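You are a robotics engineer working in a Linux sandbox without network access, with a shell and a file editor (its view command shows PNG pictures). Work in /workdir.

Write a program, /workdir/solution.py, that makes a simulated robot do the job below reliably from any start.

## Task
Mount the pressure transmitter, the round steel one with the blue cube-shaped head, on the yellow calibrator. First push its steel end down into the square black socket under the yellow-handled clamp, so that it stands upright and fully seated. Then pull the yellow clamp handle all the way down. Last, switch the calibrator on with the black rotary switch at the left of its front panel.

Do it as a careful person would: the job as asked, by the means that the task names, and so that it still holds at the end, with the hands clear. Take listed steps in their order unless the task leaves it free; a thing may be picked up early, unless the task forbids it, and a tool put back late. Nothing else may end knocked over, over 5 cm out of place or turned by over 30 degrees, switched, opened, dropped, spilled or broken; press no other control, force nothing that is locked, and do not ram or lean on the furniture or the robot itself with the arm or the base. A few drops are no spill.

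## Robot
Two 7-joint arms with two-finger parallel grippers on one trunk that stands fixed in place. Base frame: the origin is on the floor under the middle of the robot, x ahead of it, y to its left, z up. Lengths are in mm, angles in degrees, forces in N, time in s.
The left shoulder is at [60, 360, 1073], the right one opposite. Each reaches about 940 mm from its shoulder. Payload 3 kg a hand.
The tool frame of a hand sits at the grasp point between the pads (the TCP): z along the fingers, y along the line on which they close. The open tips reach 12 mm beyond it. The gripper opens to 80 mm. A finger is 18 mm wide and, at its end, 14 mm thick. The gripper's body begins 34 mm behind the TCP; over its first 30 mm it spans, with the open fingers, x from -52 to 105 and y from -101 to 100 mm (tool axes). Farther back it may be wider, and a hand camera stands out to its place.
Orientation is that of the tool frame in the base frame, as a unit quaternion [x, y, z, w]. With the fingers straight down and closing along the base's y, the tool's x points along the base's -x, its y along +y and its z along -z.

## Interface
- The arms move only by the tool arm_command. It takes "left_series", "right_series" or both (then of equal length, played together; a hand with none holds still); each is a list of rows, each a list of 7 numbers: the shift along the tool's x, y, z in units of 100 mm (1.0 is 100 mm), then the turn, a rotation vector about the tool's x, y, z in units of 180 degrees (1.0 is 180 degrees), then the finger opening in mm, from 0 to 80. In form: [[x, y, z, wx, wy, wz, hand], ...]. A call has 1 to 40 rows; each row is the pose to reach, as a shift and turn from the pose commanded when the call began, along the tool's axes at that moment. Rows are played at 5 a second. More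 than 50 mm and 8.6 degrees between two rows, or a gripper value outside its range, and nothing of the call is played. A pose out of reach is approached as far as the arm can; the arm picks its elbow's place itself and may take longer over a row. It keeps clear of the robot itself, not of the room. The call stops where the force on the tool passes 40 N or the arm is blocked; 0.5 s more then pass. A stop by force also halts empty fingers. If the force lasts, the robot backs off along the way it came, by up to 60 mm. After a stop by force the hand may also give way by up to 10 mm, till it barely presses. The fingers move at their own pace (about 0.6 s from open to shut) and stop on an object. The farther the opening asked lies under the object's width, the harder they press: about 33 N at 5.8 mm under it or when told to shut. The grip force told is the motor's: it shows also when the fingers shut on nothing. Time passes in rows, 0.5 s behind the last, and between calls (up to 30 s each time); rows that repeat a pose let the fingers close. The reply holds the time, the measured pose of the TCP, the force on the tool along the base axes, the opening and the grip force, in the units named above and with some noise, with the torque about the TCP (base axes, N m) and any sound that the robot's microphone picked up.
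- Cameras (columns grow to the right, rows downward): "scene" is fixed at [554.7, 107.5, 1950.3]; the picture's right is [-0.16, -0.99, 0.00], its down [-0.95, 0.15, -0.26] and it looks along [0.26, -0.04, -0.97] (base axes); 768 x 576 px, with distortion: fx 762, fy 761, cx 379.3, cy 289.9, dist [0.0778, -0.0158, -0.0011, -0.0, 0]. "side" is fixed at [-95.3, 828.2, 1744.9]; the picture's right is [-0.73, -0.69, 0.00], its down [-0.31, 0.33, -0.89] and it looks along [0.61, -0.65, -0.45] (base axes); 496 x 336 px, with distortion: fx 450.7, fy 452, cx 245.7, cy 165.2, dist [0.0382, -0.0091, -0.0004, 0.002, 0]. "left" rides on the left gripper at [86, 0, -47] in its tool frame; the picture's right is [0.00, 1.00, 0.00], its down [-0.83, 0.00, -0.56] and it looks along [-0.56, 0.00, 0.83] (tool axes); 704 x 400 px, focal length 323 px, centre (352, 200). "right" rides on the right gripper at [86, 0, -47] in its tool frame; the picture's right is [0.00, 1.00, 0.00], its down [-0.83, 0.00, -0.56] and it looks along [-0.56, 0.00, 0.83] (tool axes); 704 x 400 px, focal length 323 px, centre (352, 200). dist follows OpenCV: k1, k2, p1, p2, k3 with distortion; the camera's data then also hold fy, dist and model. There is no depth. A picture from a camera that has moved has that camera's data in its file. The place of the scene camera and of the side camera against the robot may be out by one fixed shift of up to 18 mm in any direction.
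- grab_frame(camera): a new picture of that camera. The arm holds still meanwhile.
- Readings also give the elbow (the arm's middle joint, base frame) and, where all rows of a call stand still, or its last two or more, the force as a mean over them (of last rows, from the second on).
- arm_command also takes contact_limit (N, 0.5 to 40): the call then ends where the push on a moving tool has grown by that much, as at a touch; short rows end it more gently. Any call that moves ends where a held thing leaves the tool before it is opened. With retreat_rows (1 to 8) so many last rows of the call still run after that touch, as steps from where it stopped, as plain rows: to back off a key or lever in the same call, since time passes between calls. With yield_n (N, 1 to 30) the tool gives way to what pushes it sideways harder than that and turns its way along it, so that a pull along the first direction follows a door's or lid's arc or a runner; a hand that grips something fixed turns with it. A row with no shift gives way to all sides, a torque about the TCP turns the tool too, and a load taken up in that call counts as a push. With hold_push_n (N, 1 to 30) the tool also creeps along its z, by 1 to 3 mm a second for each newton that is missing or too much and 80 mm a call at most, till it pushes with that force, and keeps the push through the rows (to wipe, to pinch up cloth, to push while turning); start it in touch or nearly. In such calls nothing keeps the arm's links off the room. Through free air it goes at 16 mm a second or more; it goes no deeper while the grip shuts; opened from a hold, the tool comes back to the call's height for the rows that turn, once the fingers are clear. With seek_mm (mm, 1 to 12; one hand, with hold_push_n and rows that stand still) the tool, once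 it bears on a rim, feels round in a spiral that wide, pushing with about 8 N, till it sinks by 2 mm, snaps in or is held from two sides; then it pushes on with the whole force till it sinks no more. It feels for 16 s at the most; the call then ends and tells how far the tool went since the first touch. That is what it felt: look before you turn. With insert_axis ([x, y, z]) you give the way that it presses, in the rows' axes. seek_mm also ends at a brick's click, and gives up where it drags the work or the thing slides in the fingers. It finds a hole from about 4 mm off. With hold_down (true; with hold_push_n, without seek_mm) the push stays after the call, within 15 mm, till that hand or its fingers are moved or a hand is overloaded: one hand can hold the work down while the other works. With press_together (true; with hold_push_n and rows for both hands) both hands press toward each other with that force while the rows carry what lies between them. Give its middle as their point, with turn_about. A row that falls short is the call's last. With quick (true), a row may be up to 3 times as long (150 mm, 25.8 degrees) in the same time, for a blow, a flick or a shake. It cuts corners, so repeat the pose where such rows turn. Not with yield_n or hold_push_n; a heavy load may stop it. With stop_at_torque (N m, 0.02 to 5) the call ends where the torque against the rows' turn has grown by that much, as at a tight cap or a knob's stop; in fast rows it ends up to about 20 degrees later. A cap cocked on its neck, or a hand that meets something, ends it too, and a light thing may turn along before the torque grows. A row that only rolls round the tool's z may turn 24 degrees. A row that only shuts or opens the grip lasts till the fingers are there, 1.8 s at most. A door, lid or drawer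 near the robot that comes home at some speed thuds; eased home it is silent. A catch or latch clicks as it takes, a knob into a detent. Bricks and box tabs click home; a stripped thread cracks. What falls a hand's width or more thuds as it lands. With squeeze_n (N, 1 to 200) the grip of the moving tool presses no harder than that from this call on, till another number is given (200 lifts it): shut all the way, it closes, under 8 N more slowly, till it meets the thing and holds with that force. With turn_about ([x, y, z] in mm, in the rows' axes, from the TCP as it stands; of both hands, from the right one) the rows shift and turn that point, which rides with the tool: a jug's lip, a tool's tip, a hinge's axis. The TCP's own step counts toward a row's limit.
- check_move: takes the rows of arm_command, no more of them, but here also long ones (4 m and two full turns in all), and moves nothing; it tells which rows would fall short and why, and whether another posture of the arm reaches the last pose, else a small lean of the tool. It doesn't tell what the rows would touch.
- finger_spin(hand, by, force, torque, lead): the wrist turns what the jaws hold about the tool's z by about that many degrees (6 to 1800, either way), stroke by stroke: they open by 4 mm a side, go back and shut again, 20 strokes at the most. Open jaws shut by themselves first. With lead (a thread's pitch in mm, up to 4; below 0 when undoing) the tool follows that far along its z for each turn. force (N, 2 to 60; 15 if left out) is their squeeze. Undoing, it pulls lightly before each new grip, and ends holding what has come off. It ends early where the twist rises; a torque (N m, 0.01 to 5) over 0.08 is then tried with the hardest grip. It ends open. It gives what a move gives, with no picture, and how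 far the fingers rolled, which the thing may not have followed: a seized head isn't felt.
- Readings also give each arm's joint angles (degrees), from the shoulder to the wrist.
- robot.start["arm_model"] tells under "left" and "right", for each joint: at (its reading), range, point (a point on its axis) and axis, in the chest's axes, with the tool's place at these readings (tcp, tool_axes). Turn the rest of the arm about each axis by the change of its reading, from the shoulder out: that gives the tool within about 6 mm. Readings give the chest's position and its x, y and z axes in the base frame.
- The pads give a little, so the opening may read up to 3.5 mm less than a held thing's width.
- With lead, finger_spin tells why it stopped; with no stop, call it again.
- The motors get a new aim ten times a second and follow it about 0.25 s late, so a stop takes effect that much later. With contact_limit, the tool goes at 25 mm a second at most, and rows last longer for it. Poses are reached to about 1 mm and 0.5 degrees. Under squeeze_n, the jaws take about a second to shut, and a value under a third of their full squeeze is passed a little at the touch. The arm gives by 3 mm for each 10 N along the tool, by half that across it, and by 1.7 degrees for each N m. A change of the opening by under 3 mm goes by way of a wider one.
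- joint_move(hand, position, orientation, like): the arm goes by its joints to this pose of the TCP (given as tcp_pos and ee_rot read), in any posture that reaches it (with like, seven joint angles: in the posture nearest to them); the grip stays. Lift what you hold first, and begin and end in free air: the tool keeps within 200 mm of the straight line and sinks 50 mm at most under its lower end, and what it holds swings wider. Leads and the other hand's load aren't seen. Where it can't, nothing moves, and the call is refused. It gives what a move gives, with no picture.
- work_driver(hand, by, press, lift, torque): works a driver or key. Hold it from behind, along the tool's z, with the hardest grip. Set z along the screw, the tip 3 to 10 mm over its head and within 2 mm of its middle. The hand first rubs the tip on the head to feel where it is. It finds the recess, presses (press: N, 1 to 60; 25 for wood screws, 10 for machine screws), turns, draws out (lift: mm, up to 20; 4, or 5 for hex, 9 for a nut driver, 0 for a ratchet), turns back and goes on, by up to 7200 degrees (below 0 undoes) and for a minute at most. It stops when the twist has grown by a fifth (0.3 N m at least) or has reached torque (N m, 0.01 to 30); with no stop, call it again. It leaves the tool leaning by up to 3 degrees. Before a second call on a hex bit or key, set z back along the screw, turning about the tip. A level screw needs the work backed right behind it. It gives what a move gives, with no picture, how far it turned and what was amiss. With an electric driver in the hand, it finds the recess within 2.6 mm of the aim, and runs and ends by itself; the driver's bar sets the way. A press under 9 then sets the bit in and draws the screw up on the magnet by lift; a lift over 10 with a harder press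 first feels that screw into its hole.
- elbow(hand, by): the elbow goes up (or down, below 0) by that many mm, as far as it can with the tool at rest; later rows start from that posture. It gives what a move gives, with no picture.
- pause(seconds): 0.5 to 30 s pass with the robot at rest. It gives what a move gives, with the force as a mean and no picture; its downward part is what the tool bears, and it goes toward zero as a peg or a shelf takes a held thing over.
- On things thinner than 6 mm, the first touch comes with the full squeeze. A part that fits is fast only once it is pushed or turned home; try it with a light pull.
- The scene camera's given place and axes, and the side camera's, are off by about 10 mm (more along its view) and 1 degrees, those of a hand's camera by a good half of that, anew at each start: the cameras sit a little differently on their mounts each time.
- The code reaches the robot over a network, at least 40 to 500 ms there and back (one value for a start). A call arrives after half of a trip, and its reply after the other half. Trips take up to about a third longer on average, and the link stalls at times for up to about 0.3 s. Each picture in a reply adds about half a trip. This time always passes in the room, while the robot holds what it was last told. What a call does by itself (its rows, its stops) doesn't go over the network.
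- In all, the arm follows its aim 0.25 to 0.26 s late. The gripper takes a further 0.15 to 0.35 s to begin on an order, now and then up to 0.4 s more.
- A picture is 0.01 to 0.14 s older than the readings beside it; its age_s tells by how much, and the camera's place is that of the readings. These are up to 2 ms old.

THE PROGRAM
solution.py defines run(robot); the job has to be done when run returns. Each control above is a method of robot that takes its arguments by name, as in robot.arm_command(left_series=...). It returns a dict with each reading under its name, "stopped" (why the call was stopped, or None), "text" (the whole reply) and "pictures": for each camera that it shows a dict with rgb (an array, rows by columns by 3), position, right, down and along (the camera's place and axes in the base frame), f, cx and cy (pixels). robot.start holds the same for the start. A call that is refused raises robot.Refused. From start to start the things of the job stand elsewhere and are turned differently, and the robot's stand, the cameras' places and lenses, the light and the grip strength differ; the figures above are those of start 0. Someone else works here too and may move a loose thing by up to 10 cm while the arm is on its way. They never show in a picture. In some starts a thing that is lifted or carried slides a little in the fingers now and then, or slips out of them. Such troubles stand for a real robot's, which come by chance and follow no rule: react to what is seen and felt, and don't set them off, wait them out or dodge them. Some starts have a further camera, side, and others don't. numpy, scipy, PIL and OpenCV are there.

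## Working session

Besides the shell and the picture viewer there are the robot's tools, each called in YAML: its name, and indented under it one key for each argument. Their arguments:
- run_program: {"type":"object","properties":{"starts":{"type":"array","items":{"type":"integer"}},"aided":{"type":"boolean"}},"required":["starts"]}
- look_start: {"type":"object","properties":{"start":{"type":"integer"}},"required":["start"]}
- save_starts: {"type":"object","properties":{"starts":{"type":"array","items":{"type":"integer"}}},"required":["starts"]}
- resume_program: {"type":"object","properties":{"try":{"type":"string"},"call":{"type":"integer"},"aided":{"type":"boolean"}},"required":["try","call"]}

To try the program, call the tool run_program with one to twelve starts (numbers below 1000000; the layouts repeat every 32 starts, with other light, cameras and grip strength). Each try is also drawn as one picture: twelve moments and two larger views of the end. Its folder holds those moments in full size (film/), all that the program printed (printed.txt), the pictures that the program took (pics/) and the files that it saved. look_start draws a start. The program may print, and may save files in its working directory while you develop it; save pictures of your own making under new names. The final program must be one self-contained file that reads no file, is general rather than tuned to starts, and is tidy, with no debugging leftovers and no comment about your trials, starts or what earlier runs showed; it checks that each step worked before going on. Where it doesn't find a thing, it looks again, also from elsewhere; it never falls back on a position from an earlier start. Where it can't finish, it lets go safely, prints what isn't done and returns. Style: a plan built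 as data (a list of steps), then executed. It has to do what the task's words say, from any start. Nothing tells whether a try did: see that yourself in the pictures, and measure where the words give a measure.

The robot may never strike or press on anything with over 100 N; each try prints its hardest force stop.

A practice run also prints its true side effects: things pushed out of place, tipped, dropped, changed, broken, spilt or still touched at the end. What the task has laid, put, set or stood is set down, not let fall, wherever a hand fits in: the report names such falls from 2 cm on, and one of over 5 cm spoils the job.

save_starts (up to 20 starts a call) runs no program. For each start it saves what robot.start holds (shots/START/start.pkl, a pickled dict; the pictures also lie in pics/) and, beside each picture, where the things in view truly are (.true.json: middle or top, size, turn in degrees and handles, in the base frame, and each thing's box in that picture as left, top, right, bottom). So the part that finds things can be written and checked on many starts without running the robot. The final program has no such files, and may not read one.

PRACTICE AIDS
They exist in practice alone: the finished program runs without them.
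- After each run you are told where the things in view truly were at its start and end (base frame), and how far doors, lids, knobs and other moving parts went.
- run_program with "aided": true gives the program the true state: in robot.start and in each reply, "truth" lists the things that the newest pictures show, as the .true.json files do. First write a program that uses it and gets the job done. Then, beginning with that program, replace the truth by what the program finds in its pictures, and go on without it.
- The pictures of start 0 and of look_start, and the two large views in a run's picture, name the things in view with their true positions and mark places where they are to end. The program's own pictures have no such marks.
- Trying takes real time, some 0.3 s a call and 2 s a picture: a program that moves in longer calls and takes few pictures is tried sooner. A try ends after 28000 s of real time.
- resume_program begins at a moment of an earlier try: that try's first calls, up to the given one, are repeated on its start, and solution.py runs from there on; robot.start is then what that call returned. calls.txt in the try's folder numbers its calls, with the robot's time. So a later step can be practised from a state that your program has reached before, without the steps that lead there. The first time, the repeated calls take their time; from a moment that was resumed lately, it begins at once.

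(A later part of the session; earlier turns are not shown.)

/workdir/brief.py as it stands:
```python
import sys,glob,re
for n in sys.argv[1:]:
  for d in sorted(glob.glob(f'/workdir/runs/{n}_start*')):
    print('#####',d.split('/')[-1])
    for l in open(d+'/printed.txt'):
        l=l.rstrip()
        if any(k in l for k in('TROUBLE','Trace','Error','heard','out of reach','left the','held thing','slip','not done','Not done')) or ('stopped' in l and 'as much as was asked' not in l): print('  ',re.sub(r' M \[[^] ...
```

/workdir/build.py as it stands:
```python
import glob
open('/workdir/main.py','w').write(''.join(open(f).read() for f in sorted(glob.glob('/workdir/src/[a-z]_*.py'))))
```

run_program:
  starts: [0,5,7,13]
  aided: true

```text
start 0: the program ran to its end; ended at 115 s after 57 calls; force stops 0; side effects: none; picture: runs/012_start0/film.png
truly, at the start (base frame, mm): pressure transmitter middle [811.0, 102.0, 898.0], turned -108.0 degrees; transmitter port top [898.0, 92.0, 862.0], turned -45.0 degrees; transmitter clamp middle [948.0, 141.0, 1100.0], turned to 85.0 degrees (shut 0.0, open 85.0); loop calibrator power switch middle [936.0, 236.0, 895.0], turned to -0.0 degrees (shut 0.0, open 70.0)
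truly, at the end (base frame, mm): pressure transmitter middle [898.0, 94.0, 910.0], turned -75.0 degrees; transmitter port top [898.0, 92.0, 862.0], turned -45.0 degrees; transmitter clamp middle [879.0, 73.0, 1011.0], turned to -0.0 degrees (shut 0.0, open 85.0); loop calibrator power switch middle [936.0, 236.0, 895.0], turned to 70.0 degrees (shut 0.0, open 70.0); coil test contact head middle [548.0, 562.0, 1062.0], slid to -0.0 (shut 0.0, open 9.0); coil test contact middle [572.0, 586.0, 1082.0], turned to 85.0 degrees (shut 0.0, open 85.0)
truly, parts that move: transmitter clamp turns from 0 (shut) to 85 (open) degrees: 85 at the start, -0 to 85 on the way, -0 at the end; loop calibrator power switch turns from 0 (shut) to 70 (open) degrees: -0 at the start, -0 to 70 on the way, 70 at the end; register clamp head slides from 0 (shut) to 9 (open) mm: -0 at the start, -0 to -0 on the way, -0 at the end; register clamp turns from 0 (shut) to 85 (open) degrees: 85 at the start, 85 to 85 on the way, 85 at the end; transmitter clamp head slides from 0 (shut) to 9 (open) mm: -0 at the start, -0 to 4 on the way, 4 at the end; register drive spindle slides from -1 (shut) to 17 (open) mm: 0 at the start, 0 to 0 on the way, 0 at the end; loop pressure dial turns from 0 (shut) to 180 (open) degrees: -0 at the start, -0 to -0 on the way, -0 at the end; register run button slides from 0 (shut) to 4 (open) mm: -0 at the start, -0 to -0 on the way, -0 at the end
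2.7  85.4] F [-0.8  0.4  0.1] M [-0.01, -0.01, 0.02] w 80.2 0.0 q [ 52  77 -67  79 -17  16  48] []
l settle t 93.1 p [126.4 132.   85.4] F [ 0.6 -0.2 -0.3] M [0.0, 0.0, -0.02] w 80.2 0.0 q [ 52  78 -68  79 -17  17  48] []
l settle t 94.7 p [126.4 132.9  84.9] F [-0.2  0.4 -1.1] M [0.0, 0.01, 0.03] w 80.2 0.1 q [ 52  78 -68  79 -17  16  48] []
l switch_on<run t 99.4 p [126.5 115.3  90.4] F [-1.8  4.1  4. ] M [0.04, 0.09, -0.09] w 79.3 0.0 q [ 50  78 -66  74 -17  19  46] ['heard: click', "stopped in row 19 (left hand): the force on the tool changed by as much as was asked; the commanded pose now lies on the row's line, as far along as the tool got"]
l switch_on t 101.2 p [126.  125.1  85.6] F [ 0.5 -0.4 -0.2] M [-0.01, 0.01, 0.0] w 79.8 0.0 q [ 51  78 -67  77 -17  18  47] []
l switch_on t 104.0 p [ 41.  141.2 110.5] F [-1.1 -0.4 -0.5] M [-0.01, 0.02, -0.01] w 79.8 0.0 q [ 68  73 -71  96 -19  16  50] []
   truth [ 1.4  1.4 60. ] -75.0 0 tool [ 41.  141.7 110.4]
== take the hands away
END

start 5: the program ran to its end; ended at 113 s after 69 calls; force stops 0; side effects: none; picture: runs/012_start5/film.png
truly, at the start (base frame, mm): pressure transmitter middle [766.0, 8.0, 898.0], turned -77.0 degrees; transmitter port top [800.0, -70.0, 862.0], turned -90.0 degrees; transmitter clamp middle [870.0, -70.0, 1100.0], turned to 85.0 degrees (shut 0.0, open 85.0); loop calibrator power switch middle [929.0, 5.0, 895.0], turned to -0.0 degrees (shut 0.0, open 70.0)
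truly, at the end (base frame, mm): pressure transmitter middle [801.0, -71.0, 910.0], turned -90.0 degrees; transmitter port top [800.0, -70.0, 862.0], turned -90.0 degrees; transmitter clamp middle [773.0, -70.0, 1011.0], turned to 0.0 degrees (shut 0.0, open 85.0); loop calibrator power switch middle [929.0, 5.0, 895.0], turned to 70.0 degrees (shut 0.0, open 70.0)
truly, parts that move: transmitter clamp turns from 0 (shut) to 85 (open) degrees: 85 at the start, -0 to 85 on the way, 0 at the end; loop calibrator power switch turns from 0 (shut) to 70 (open) degrees: -0 at the start, -0 to 70 on the way, 70 at the end; transmitter clamp head slides from 0 (shut) to 9 (open) mm: -0 at the start, -0 to 4 on the way, 4 at the end; loop pressure dial turns from 0 (shut) to 180 (open) degrees: -0 at the start, -0 to -0 on the way, -0 at the end; logger read button slides from 0 (shut) to 4 (open) mm: -0 at the start, -0 to -0 on the way, -0 at the end; register clamp head slides from 0 (shut) to 9 (open) mm: -0 at the start, -0 to -0 on the way, -0 at the end; register clamp turns from 0 (shut) to 85 (open) degrees: 85 at the start, 85 to 85 on the way, 85 at the end; register drive spindle slides from -1 (shut) to 17 (open) mm: 0 at the start, 0 to 0 on the way, 0 at the end
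 0.02, 0.0] w 80.1 0.0 q [   0   65   32   59 -137   24   66] []
l switch_on t 95.4 p [126.5 132.9  84.4] F [ 0.   0.5 -0.6] M [0.02, -0.03, -0.01] w 80.1 0.2 q [   3   76   34   41 -128   19   52] []
l settle t 96.7 p [126.6 133.   85.1] F [-0.6  0.9  0.8] M [0.03, -0.03, -0.01] w 80.1 0.1 q [   3   76   34   41 -128   19   52] []
l switch_on<run t 101.1 p [127.1 116.2  91.7] F [0.  3.1 2. ] M [-0.02, 0.02, 0.02] w 79.6 0.0 q [   5   78   35   37 -124   20   47] ['heard: click', "stopped in row 19 (left hand): the force on the tool changed by as much as was asked; the commanded pose now lies on the row's line, as far along as the tool got"]
l switch_on t 102.5 p [125.6 124.6  85.3] F [ 0.4 -0.3 -0.1] M [0.0, -0.03, 0.0] w 79.9 0.0 q [   4   77   33   40 -127   19   51] []
l switch_on t 105.2 p [ 41.2 140.6 108.7] F [-0.5  0.2 -1. ] M [0.0, 0.0, 0.02] w 79.9 0.2 q [  -3   50   31   81 -142   30   78] []
   truth [ 1. -1. 60.] -90.0 0 tool [ 41.4 140.9 108.7]
== take the hands away
END

start 7: the program ran to its end; ended at 98 s after 58 calls; force stops 0; side effects: none; picture: runs/012_start7/film.png
truly, at the start (base frame, mm): pressure transmitter middle [838.0, 146.0, 898.0], turned -117.0 degrees; transmitter port top [792.0, 198.0, 862.0], turned -45.0 degrees; transmitter clamp middle [841.0, 247.0, 1100.0], turned to 85.0 degrees (shut 0.0, open 85.0); loop calibrator power switch middle [830.0, 342.0, 895.0], turned to -0.0 degrees (shut 0.0, open 70.0); register clamp middle [608.0, 495.0, 1050.0], turned to 85.0 degrees (shut 0.0, open 85.0); register clamp head middle [582.0, 469.0, 1020.0], slid to -0.0 (shut 0.0, open 9.0)
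truly, at the end (base frame, mm): pressure transmitter middle [794.0, 199.0, 910.0], turned -134.0 degrees; transmitter port top [792.0, 198.0, 862.0], turned -45.0 degrees; transmitter clamp middle [773.0, 179.0, 1011.0], turned to 0.0 degrees (shut 0.0, open 85.0); loop calibrator power switch middle [830.0, 342.0, 895.0], turned to 70.0 degrees (shut 0.0, open 70.0); register clamp middle [608.0, 495.0, 1050.0], turned to 85.0 degrees (shut 0.0, open 85.0); register clamp head middle [582.0, 469.0, 1020.0], slid to -0.0 (shut 0.0, open 9.0)
truly, parts that move: transmitter clamp turns from 0 (shut) to 85 (open) degrees: 85 at the start, -0 to 85 on the way, 0 at the end; loop calibrator power switch turns from 0 (shut) to 70 (open) degrees: -0 at the start, -0 to 70 on the way, 70 at the end; register clamp turns from 0 (shut) to 85 (open) degrees: 85 at the start, 85 to 85 on the way, 85 at the end; register clamp head slides from 0 (shut) to 9 (open) mm: -0 at the start, -0 to -0 on the way, -0 at the end; transmitter clamp head slides from 0 (shut) to 9 (open) mm: -0 at the start, -0 to 4 on the way, 4 at the end; loop pressure dial turns from 0 (shut) to 180 (open) degrees: -0 at the start, -0 to -0 on the way, -0 at the end; register drive spindle slides from -1 (shut) to 17 (open) mm: 0 at the start, 0 to 0 on the way, 0 at the end; register run button slides from 0 (shut) to 4 (open) mm: -0 at the start, -0 to -0 on the way, -0 at the end
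01, 0.02] w 80.1 0.1 q [   5   29    2  110 -114   49   93] []
l switch_on t 83.8 p [127.3 132.6  85.8] F [ 0.1 -0.4  0.4] M [-0.03, -0.01, 0.0] w 80.1 0.1 q [   4   33    1  105 -115   47   92] []
l settle t 85.0 p [126.3 132.9  85. ] F [-0.8 -0.5 -0.5] M [-0.04, 0.04, 0.0] w 80.1 0.0 q [   4   33    1  106 -115   47   92] []
l switch_on<run t 89.2 p [126.5 116.5  90.7] F [-1.6  5.4  3.2] M [0.0, 0.08, -0.07] w 79.3 0.0 q [   4   34    2  103 -114   47   90] ['heard: click', "stopped in row 18 (left hand): the force on the tool changed by as much as was asked; the commanded pose now lies on the row's line, as far along as the tool got"]
l switch_on t 90.6 p [126.1 123.7  85.3] F [0.4 0.2 0.7] M [0.04, -0.01, 0.01] w 79.9 0.1 q [   4   34    1  104 -115   47   92] []
l switch_on t 93.0 p [ 41.6 139.6 110.2] F [-0.6 -0.6  0.3] M [0.01, 0.01, -0.01] w 79.9 0.1 q [   8   22    4  119 -111   53   94] []
   truth [ 2.1 -0.7 60. ] -134.0 0 tool [ 41.6 140.1 109.9]
== take the hands away
END

start 13: the program ran to its end; ended at 125 s after 76 calls; force stops 0; side effects: none; picture: runs/012_start13/film.png
truly, at the start (base frame, mm): pressure transmitter middle [773.0, -324.0, 898.0], turned 132.0 degrees; transmitter port top [700.0, -170.0, 862.0], turned -90.0 degrees; transmitter clamp middle [770.0, -170.0, 1100.0], turned to 85.0 degrees (shut 0.0, open 85.0); loop calibrator power switch middle [829.0, -95.0, 895.0], turned to -0.0 degrees (shut 0.0, open 70.0)
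truly, at the end (base frame, mm): pressure transmitter middle [700.0, -170.0, 910.0], turned 90.0 degrees; transmitter port top [700.0, -170.0, 862.0], turned -90.0 degrees; transmitter clamp middle [673.0, -170.0, 1011.0], turned to 0.0 degrees (shut 0.0, open 85.0); loop calibrator power switch middle [829.0, -95.0, 895.0], turned to 70.0 degrees (shut 0.0, open 70.0)
truly, parts that move: transmitter clamp turns from 0 (shut) to 85 (open) degrees: 85 at the start, -0 to 85 on the way, 0 at the end; loop calibrator power switch turns from 0 (shut) to 70 (open) degrees: -0 at the start, -0 to 70 on the way, 70 at the end; transmitter clamp head slides from 0 (shut) to 9 (open) mm: -0 at the start, -0 to 4 on the way, 4 at the end; loop pressure dial turns from 0 (shut) to 180 (open) degrees: -0 at the start, -0 to -0 on the way, -0 at the end; logger read button slides from 0 (shut) to 4 (open) mm: -0 at the start, -0 to -0 on the way, -0 at the end; register clamp head slides from 0 (shut) to 9 (open) mm: -0 at the start, -0 to -0 on the way, -0 at the end; register clamp turns from 0 (shut) to 85 (open) degrees: 85 at the start, 85 to 85 on the way, 85 at the end; register drive spindle slides from -1 (shut) to 17 (open) mm: 0 at the start, 0 to 0 on the way, 0 at the end
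 107.7] F [-0.9 -0.1 -0.4] M [-0.02, -0.02, -0.01] w 79.7 0.0 q [ 45  52 -15  74 -72  69  47] []
r settle t 107.4 p [ 83.6  97.4 106.8] F [ 0.3 -0.5 -0.4] M [0.01, 0.0, 0.02] w 79.7 0.1 q [ 44  52 -15  74 -71  69  46] []
r switch_on t 109.3 p [111.5  85.7 103.3] F [0.1 0.1 0.5] M [-0.01, -0.01, 0.02] w 79.7 0.1 q [ 42  56 -15  68 -71  68  44] []
r switch_on<run t 114.7 p [109.7  65.9 108.3] F [-3.8  1.8  2.5] M [0.13, 0.22, 0.01] w 79.0 0.0 q [ 41  53 -16  73 -71  66  45] ['heard: click', "stopped in row 24 (right hand): the force on the tool changed by as much as was asked; the commanded pose now lies on the row's line, as far along as the tool got"]
r switch_on t 116.1 p [112.2  73.8 105. ] F [-1.8  0.3  2.7] M [0.05, 0.06, -0.02] w 78.9 0.1 q [ 42  55 -16  69 -71  67  44] []
r switch_on t 118.6 p [ 30.8 120.7 112.9] F [ 0.2  1.  -0.4] M [0.01, -0.01, 0.01] w 79.7 0.0 q [ 50  46 -15  83 -71  73  50] []
   truth [ 0.  0. 60.] 90.0 0 tool [ 30.7 120.8 113. ]
== take the hands away
END
```

```bash
cd /workdir; python3 brief.py '01[2-5]'
```

```text
##### 012_start0
   l pull_clamp<run t 66.8 p [-105.    -0.3  169.8] F [0.6 0.5 2.9] w 28.2 1.1 q [ 57  51 -46  86 -27   0 -37] ['heard: click', "stopped in row 15 (left hand): the force on the tool changed by as much as was asked; the commanded pose now lies on the row's line, a
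   l switch_on<run t 99.4 p [126.5 115.3  90.4] F [-1.8  4.1  4. ] w 79.3 0.0 q [ 50  78 -66  74 -17  19  46] ['heard: click', "stopped in row 19 (left hand): the force on the tool changed by as much as was asked; the commanded pose now lies on the row's line, as
##### 012_start13
   r pull_clamp<run t 82.0 p [-104.7   -0.3  169.2] F [1.4 2.5 3.3] w 28.3 1.3 q [ -73   56   80  142  -44   -2 -124] ['heard: click', "stopped in row 14 (right hand): the force on the tool changed by as much as was asked; the commanded pose now lies on the row's
   r switch_on<run t 114.7 p [109.7  65.9 108.3] F [-3.8  1.8  2.5] w 79.0 0.0 q [ 41  53 -16  73 -71  66  45] ['heard: click', "stopped in row 24 (right hand): the force on the tool changed by as much as was asked; the commanded pose now lies on the row's line, 
##### 012_start5
   r pull_clamp<run t 66.8 p [-105.5    3.8  165.8] F [-0.1  3.2  3.6] w 28.9 2.5 q [ -6  24  27 108  75  40 -26] ['heard: click', "stopped in row 16 (right hand): the force on the tool changed by as much as was asked; the commanded pose now lies on the row's lin
   l switch_on<run t 101.1 p [127.1 116.2  91.7] F [0.  3.1 2. ] w 79.6 0.0 q [   5   78   35   37 -124   20   47] ['heard: click', "stopped in row 19 (left hand): the force on the tool changed by as much as was asked; the commanded pose now lies on the row's lin
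##### 012_start7
   l insert<put_down<mount t 34.3 p [ 4.1  2.3 95.7] F [-0.4  1.2 -0.6] w 34.7 38.0 q [ 55  48 -47  94 -23  33  89] ['the left tool went since the first touch: [1.2, 1.3, -19.6]', 'stopped in row 2 (left hand): it sank and bears again, or is held from two sides; 
   l pull_clamp<run t 62.1 p [-105.2    0.2  170.7] F [ 0.6 -0.8  3. ] w 28.4 2.0 q [ 11  19   6 115 130  37 -46] ['heard: click', "stopped in row 14 (left hand): the force on the tool changed by as much as was asked; the commanded pose now lies on the row's line
   l switch_on<run t 89.2 p [126.5 116.5  90.7] F [-1.6  5.4  3.2] w 79.3 0.0 q [   4   34    2  103 -114   47   90] ['heard: click', "stopped in row 18 (left hand): the force on the tool changed by as much as was asked; the commanded pose now lies on the row's l
```

```bash
cd /workdir; ls; wc -l src/*.py solution.py dev.py bench.py; cat src/a_geometry.py
```

```text
__pycache__
ba.py
bench.py
brief.py
build.py
cl_search.py
coll.py
core.py
dev.py
grid.py
lib.py
main.py
mont.py
ortho.py
pics
plantest.py
reach.py
runs
shots
solution.py
src
start0
sw_search.py
tab.py
work
xarm.py
  271 src/a_geometry.py
  389 src/b_motion.py
  180 src/d_job.py
   39 solution.py
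   23 dev.py
   35 bench.py
  937 total
"""Mount the pressure transmitter on the yellow calibrator, clamp it and switch the calibrator on.

Lengths are in mm and angles in degrees. Poses are 4x4 matrices, in the rig frame unless named
otherwise: its origin lies on the bench under the middle of the socket, x points into the bench
(toward the calibrator), y to the left and z up.
"""
import itertools
from collections import namedtuple

import cv2
import numpy as np
from scipy import ndimage
from scipy.spatial.transform import Rotation


class Trouble(Exception):
    """A step did not work out."""


# ---------------------------------------------------------------- geometry

X, Y, Z = np.eye(3)


def unit(v):
    return v / np.linalg.norm(v, axis=-1, keepdims=True)


def turn(axis, degrees):
    return Rotation.from_rotvec(np.radians(degrees) * np.asarray(axis)).as_matrix()


def pose(rotation=np.eye(3), position=(0, 0, 0)):
    frame = np.eye(4)
    frame[:3, :3], frame[:3, 3] = rotation, position
    return frame


def shifted(frame, shift):
    return pose(frame[:3, :3], frame[:3, 3] + shift)


def backed(tool, distance):
    """The tool pose drawn back along its fingers."""
    return shifted(tool, -distance * tool[:3, 2])


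def place(frame, points):
    """Points of a frame, or of each frame of a stack, in the parent frame."""
    moved = np.asarray(points, float) @ np.swapaxes(frame[..., :3, :3], -1, -2)
    return moved + (frame[:, None, :3, 3] if frame.ndim == 3 else frame[:3, 3])


def attitude(heading, pitch, roll=0):
    """Tool orientation: the fingers lean by pitch from straight down toward the heading."""
    return turn(Z, heading) @ turn(Y, -pitch) @ np.diag([-1.0, 1.0, -1.0]) @ turn(Z, roll)


def apart(a, b):
    """Distance and angle between two poses."""
    angle = Rotation.from_matrix(a[:3, :3].T @ b[:3, :3]).magnitude()
    return np.linalg.norm(a[:3, 3] - b[:3, 3]), np.degrees(angle)


def tilt(frame):
    return np.degrees(np.arccos(np.clip(frame[2, 2], -1, 1)))


def polyline(corners, mm=25, degrees=8):
    """Closely spaced poses along straight legs through the given ones."""
    poses = [corners[0]]
    for a, b in zip(corners, corners[1:]):
        twist = Rotation.from_matrix(a[:3, :3].T @ b[:3, :3]).as_rotvec()
        shift = b[:3, 3] - a[:3, 3]
        count = max(np.linalg.norm(shift) / mm, np.degrees(np.linalg.norm(twist)) / degrees, 1)
        parts = np.linspace(0, 1, int(np.ceil(count)) + 1)[1:]
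        turns = Rotation.from_rotvec(parts[:, None] * twist).as_matrix()
        poses += [pose(a[:3, :3] @ r, a[:3, 3] + t * shift) for r, t in zip(turns, parts)]
    return np.array(poses)


def lattice(*axes):
    return np.stack(np.meshgrid(*axes, indexing="ij"), -1).reshape(-1, len(axes)).astype(float)


def shell(low, high, radius, step):
    """Spheres (x, y, z, radius) that line the inside of a box."""
    low, high = np.add(low, radius), np.subtract(high, radius)
    grid = lattice(*[np.linspace(a, b, int(np.ceil((b - a) / step)) + 1) for a, b in zip(low, high)])
    grid = grid[(np.isclose(grid, low) | np.isclose(grid, high)).any(1)]
    return np.c_[grid, np.full(len(grid), radius)]


def box_gaps(points, boxes):
    """Distance from each point to the nearest box (low corner, high corner); below 0 inside."""
    points = np.asarray(points, np.float32)
    gaps = np.full(points.shape[:-1], 1e3, np.float32)
    columns = [np.ascontiguousarray(points[..., k]) for k in range(3)]
    for low, high in np.asarray(boxes, np.float32):
        x, y, z = [np.maximum(a - c, c - b) for c, a, b in zip(columns, low, high)]
        outside = np.sqrt(np.maximum(x, 0) ** 2 + np.maximum(y, 0) ** 2 + np.maximum(z, 0) ** 2)
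        gaps = np.minimum(gaps, outside + np.minimum(np.maximum(np.maximum(x, y), z), 0))
    return gaps


def clearance(frames, spheres, boxes):
    """For each frame, the least gap between the spheres that it carries and the boxes."""
    return (box_gaps(place(np.asarray(frames), spheres[:, :3]), boxes) - spheres[:, 3]).min(-1)


# ---------------------------------------------------------------- the workplace

BENCH_HEIGHT = 850
BENCH = ((-225, -460, -850), (450, 2000, 0))
PLATE = ((-50, -49, 0), (97, 49, 12))
SOCKET = ((-32, -28, 12), (32, 28, 30))
CASE = ((140, -105, 0), (345, 105, 150))
POSTS = [((57, 15, 12), (83, 26, 166)), ((57, -26, 12), (83, -15, 166))]
FIXTURES = [
    PLATE, SOCKET, CASE, *POSTS,
    ((59, -37, 125), (81, 37, 164)),          # bolts of the clamp
    ((135, 104, 0), (165, 116, 153)),         # corner guards
    ((135, -116, 0), (165, -104, 153)),
    ((225, -75, 0), (255, 75, 200)),          # carrying handle
    ((114, -83, 35), (140, -53, 65)),         # pressure dial
    ((118, 8, 22), (140, 40, 36)),            # plugs
    ((133, 195, 0), (335, 443, 139)),         # the next instrument, its button and its clamp
    ((122, 222, 22), (140, 258, 58)),
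    ((-42, 215, 0), (108, 415, 12)),
    ((-20, 255, 0), (70, 405, 30)),
    ((25, 255, 0), (75, 330, 60)),
    ((62, 303, 0), (105, 377, 120)),
    ((20, 326, 100), (108, 354, 325)),
    ((-40, 495, 0), (140, 640, 32)),          # the instrument beyond it
    ((30, 520, 0), (125, 640, 370)),
    ((20, 660, 0), (340, 950, 230)),
    ((60, -390, 0), (240, -203, 115)),        # logger station
    ((-35, -330, 0), (70, -225, 42)),
]
ROOM = [
    BENCH,
    ((-270, -1200, -850), (500, -445, 1500)),  # cabinet
    ((380, -900, 0), (700, 2000, 1500)),       # back wall
    ((185, -450, 650), (450, 2000, 1500)),     # shelf
]
WORK_AREA = ((-225, -430), (135, 480))

SEAT, RIM = PLATE[1][2], SOCKET[1][2]
PIVOT = np.array([70.0, 0, 153])
LEVER_SWING = 85
HANDLE, HANDLE_AXIS, HANDLE_RADIUS = np.array([76.0, 0, 334]), unit(np.array([0.17, 0, 1])), 11
LEVER = [((53, -12, 140), (81, 12, 253)), ((13, -10, 205), (92, 10, 232)), ((58, -6, 250), (76, 6, 294))]
LEVER_UP = LEVER + [((58, -12, 290), (96, 12, 373))]
LEVER_DOWN = [((-150, -12, 140), (80, 12, 195)), ((-10, -10, 105), (10, 10, 150))]
SWITCH, SWITCH_FACE = np.array([140.0, 75, 45]), 117

# The transmitter's own frame has its origin under the foot, z along it and x toward the gland.
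FOOT_RADIUS, HEAD_WIDTH, HEIGHT, GRIP_HEIGHT = 20, 30, 96, 84
TRANSMITTER = np.array([[0, 0, 20, 20], [0, 0, 48, 17], [0, 0, 80, 22]]
                       + [[17 * np.cos(a), 17 * np.sin(a), 4, 4] for a in np.arange(8) * np.pi / 4])


def lever_at(degrees):
    """How the clamp's lever is displaced when it is pulled down by so much."""
    rotation = turn(Y, -degrees)
    return pose(rotation, PIVOT - rotation @ PIVOT)


# ---------------------------------------------------------------- the robot's shape

CAMERA = pose(np.array([[0, 1, 0], [-0.8273, 0, -0.5617], [-0.5617, 0, 0.8273]]).T, (86, 0, -47))
PALM = np.vstack([
    shell((-20, -101, -108), (20, 101, -35), 7, 16),
    shell((-52, -18, -82), (-28, 18, -46), 3, 15),
    [[x, y, z, 8] for x, z in ((90, -57), (98, -69), (86, -76), (78, -66)) for y in (-7, 7)],
    [[30 + 12 * k, 0, -95 + 5 * k, 6] for k in range(5)],
    [[0, 0, -95, 33], [0, 0, -135, 48], [0, 0, -170, 46], [0, 0, -210, 48], [0, 0, -250, 48],
     [-48, -48, -128, 20], [-30, -65, -128, 18], [-65, -30, -128, 18], [0, 60, -120, 12], [0, 88, -112, 12]],
])
TRUNK = np.array([[-170, 0, z, 60] for z in range(750, 1500, 80)] + [[-130, 0, 1550, 120]]
                 + [[60, y, z, 95] for y in (-360, 360) for z in (800, 900)], float)


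def finger(opening, side):
    y = opening / 2
    return np.vstack([shell((-9, y, -9), (9, y + 14, 12), 2, 10),
                      shell((-10, y + 8, -22), (10, y + 19, -9), 2, 12),
                      shell((-10.5, y + 8, -35), (10.5, y + 24, -22), 2, 12)]) * [1, side, 1, 1]


def hand(opening):
    return np.vstack([PALM, finger(opening, 1), finger(opening, -1)])


class Chain:
    """Kinematics of one arm in the base frame, for many postures at once."""

    LINK_RADII = np.array([70] * 6 + [75, 65, 60, 55, 55, 55, 58, 45, 40])
    STRAIGHT_ELBOW = 27

    def __init__(self, start, side):
        model = start["arm_model"][side]
        axes, origin = np.array(start["chest axes"]).T, np.array(start["chest position"])
        self.zero = np.array(model["at"])
        self.low, self.high = np.array(model["range"], float).T
        self.points = np.array(model["point"]) @ axes.T + origin
        self.axes = unit(np.array(model["axis"]) @ axes.T)
        self.skews = np.array([np.cross(np.eye(3), axis) for axis in self.axes])
        self.tool = pose(Rotation.from_matrix(axes @ np.array(model["tool_axes"]).T).as_matrix(),
                         axes @ model["tcp"] + origin)
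        self.shoulder = self.points[1]

    def forward(self, joints):
        """Tool poses, and a point on and the direction of each joint's axis."""
        angles = np.radians(joints - self.zero)[..., None, None]
        turns = np.eye(3) + np.sin(angles) * self.skews + (1 - np.cos(angles)) * (self.skews @ self.skews)
        frames = np.tile(np.eye(4), (len(joints), 1, 1))
        points, axes = np.zeros((2, len(joints), 7, 3))
        for k in range(7):
            points[:, k] = frames[:, :3, :3] @ self.points[k] + frames[:, :3, 3]
            axes[:, k] = frames[:, :3, :3] @ self.axes[k]
            frames[:, :3, :3] = frames[:, :3, :3] @ turns[:, k]
            frames[:, :3, 3] = points[:, k] - frames[:, :3, :3] @ self.points[k]
        return frames @ self.tool, points, axes

    def solve(self, goals, joints, rounds, ease=0):
        """Damped least squares toward the goals; ease draws the joints away from their limits."""
        middle, half = (self.low + self.high) / 2, (self.high - self.low) / 2
        for left in range(rounds, -1, -1):
            tools, points, axes = self.forward(joints)
            twist = Rotation.from_matrix(goals[:, :3, :3] @ tools[:, :3, :3].transpose(0, 2, 1)).as_rotvec()
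            error = np.c_[goals[:, :3, 3] - tools[:, :3, 3], 300 * twist]
            if not left:
                return joints, np.linalg.norm(error, axis=1) < 1.5
            columns = np.concatenate([np.cross(axes, tools[:, None, :3, 3] - points), 300 * axes], 2)
            jacobian = columns.transpose(0, 2, 1)
            inverse = columns @ np.linalg.inv(jacobian @ columns + 40 * np.eye(6))
            step = np.degrees((inverse @ error[..., None])[..., 0])
            if ease and left > 5:
                spread = (joints - middle) / half
                pull = -ease * (4 * spread ** 3 + spread * [0.3, 0, 1.5, 0, 0.3, 0, 0.3])
                step += pull - (inverse @ (jacobian @ pull[..., None]))[..., 0]
            step *= 20 / np.maximum(np.abs(step).max(1, keepdims=True), 20)
            joints = np.clip(joints + step, self.low + 1, self.high - 1)

    def postures(self, goals):
        """Postures that reach the goals, and the index of the goal that each one reaches."""
        wrists = lattice((0, -80, 80), (-150, -45, 60))
        index = np.repeat(np.arange(len(goals)), len(wrists))
        way = goals[index, :3, 3] - self.shoulder
        seeds = np.tile([0.0, 25, 0, 85, 0, 60, 0], (len(index), 1))
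        seeds[:, 0] = np.degrees(np.arctan2(way[:, 1], way[:, 0])) * self.axes[0, 2]
        seeds[:, [4, 6]] = np.tile(wrists, (len(goals), 1))
        joints, reached = self.solve(goals[index], seeds, 40, ease=6)
        joints, index = joints[reached], index[reached]
        distinct = np.unique(np.c_[index, np.round(joints / 20)], axis=0, return_index=True)[1]
        return joints[distinct], index[distinct]

    def slack(self, joints):
        """Degrees left to the nearest joint limit or to the fully stretched arm."""
        to_limit = np.minimum(joints - self.low, self.high - joints).min(-1)
        return np.minimum(to_limit, 0.7 * (joints[..., 3] - self.STRAIGHT_ELBOW))

    def links(self, joints):
        """Centres of the spheres that stand for the upper arm and the forearm."""
        _, points, axes = self.forward(joints)
        shoulder, upper, elbow, wrist = (points[:, k] for k in (0, 2, 3, 4))
        parts = np.linspace(0, 1, 6)[:, None, None]
        bulge = wrist + 70 * axes[:, 5] + np.array([0, 0.25, 0.45])[:, None, None] * (elbow - wrist)
        centres = [shoulder + parts * (upper - shoulder), elbow + parts * (wrist - elbow), bulge]
        return np.concatenate(centres).transpose(1, 0, 2)
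```

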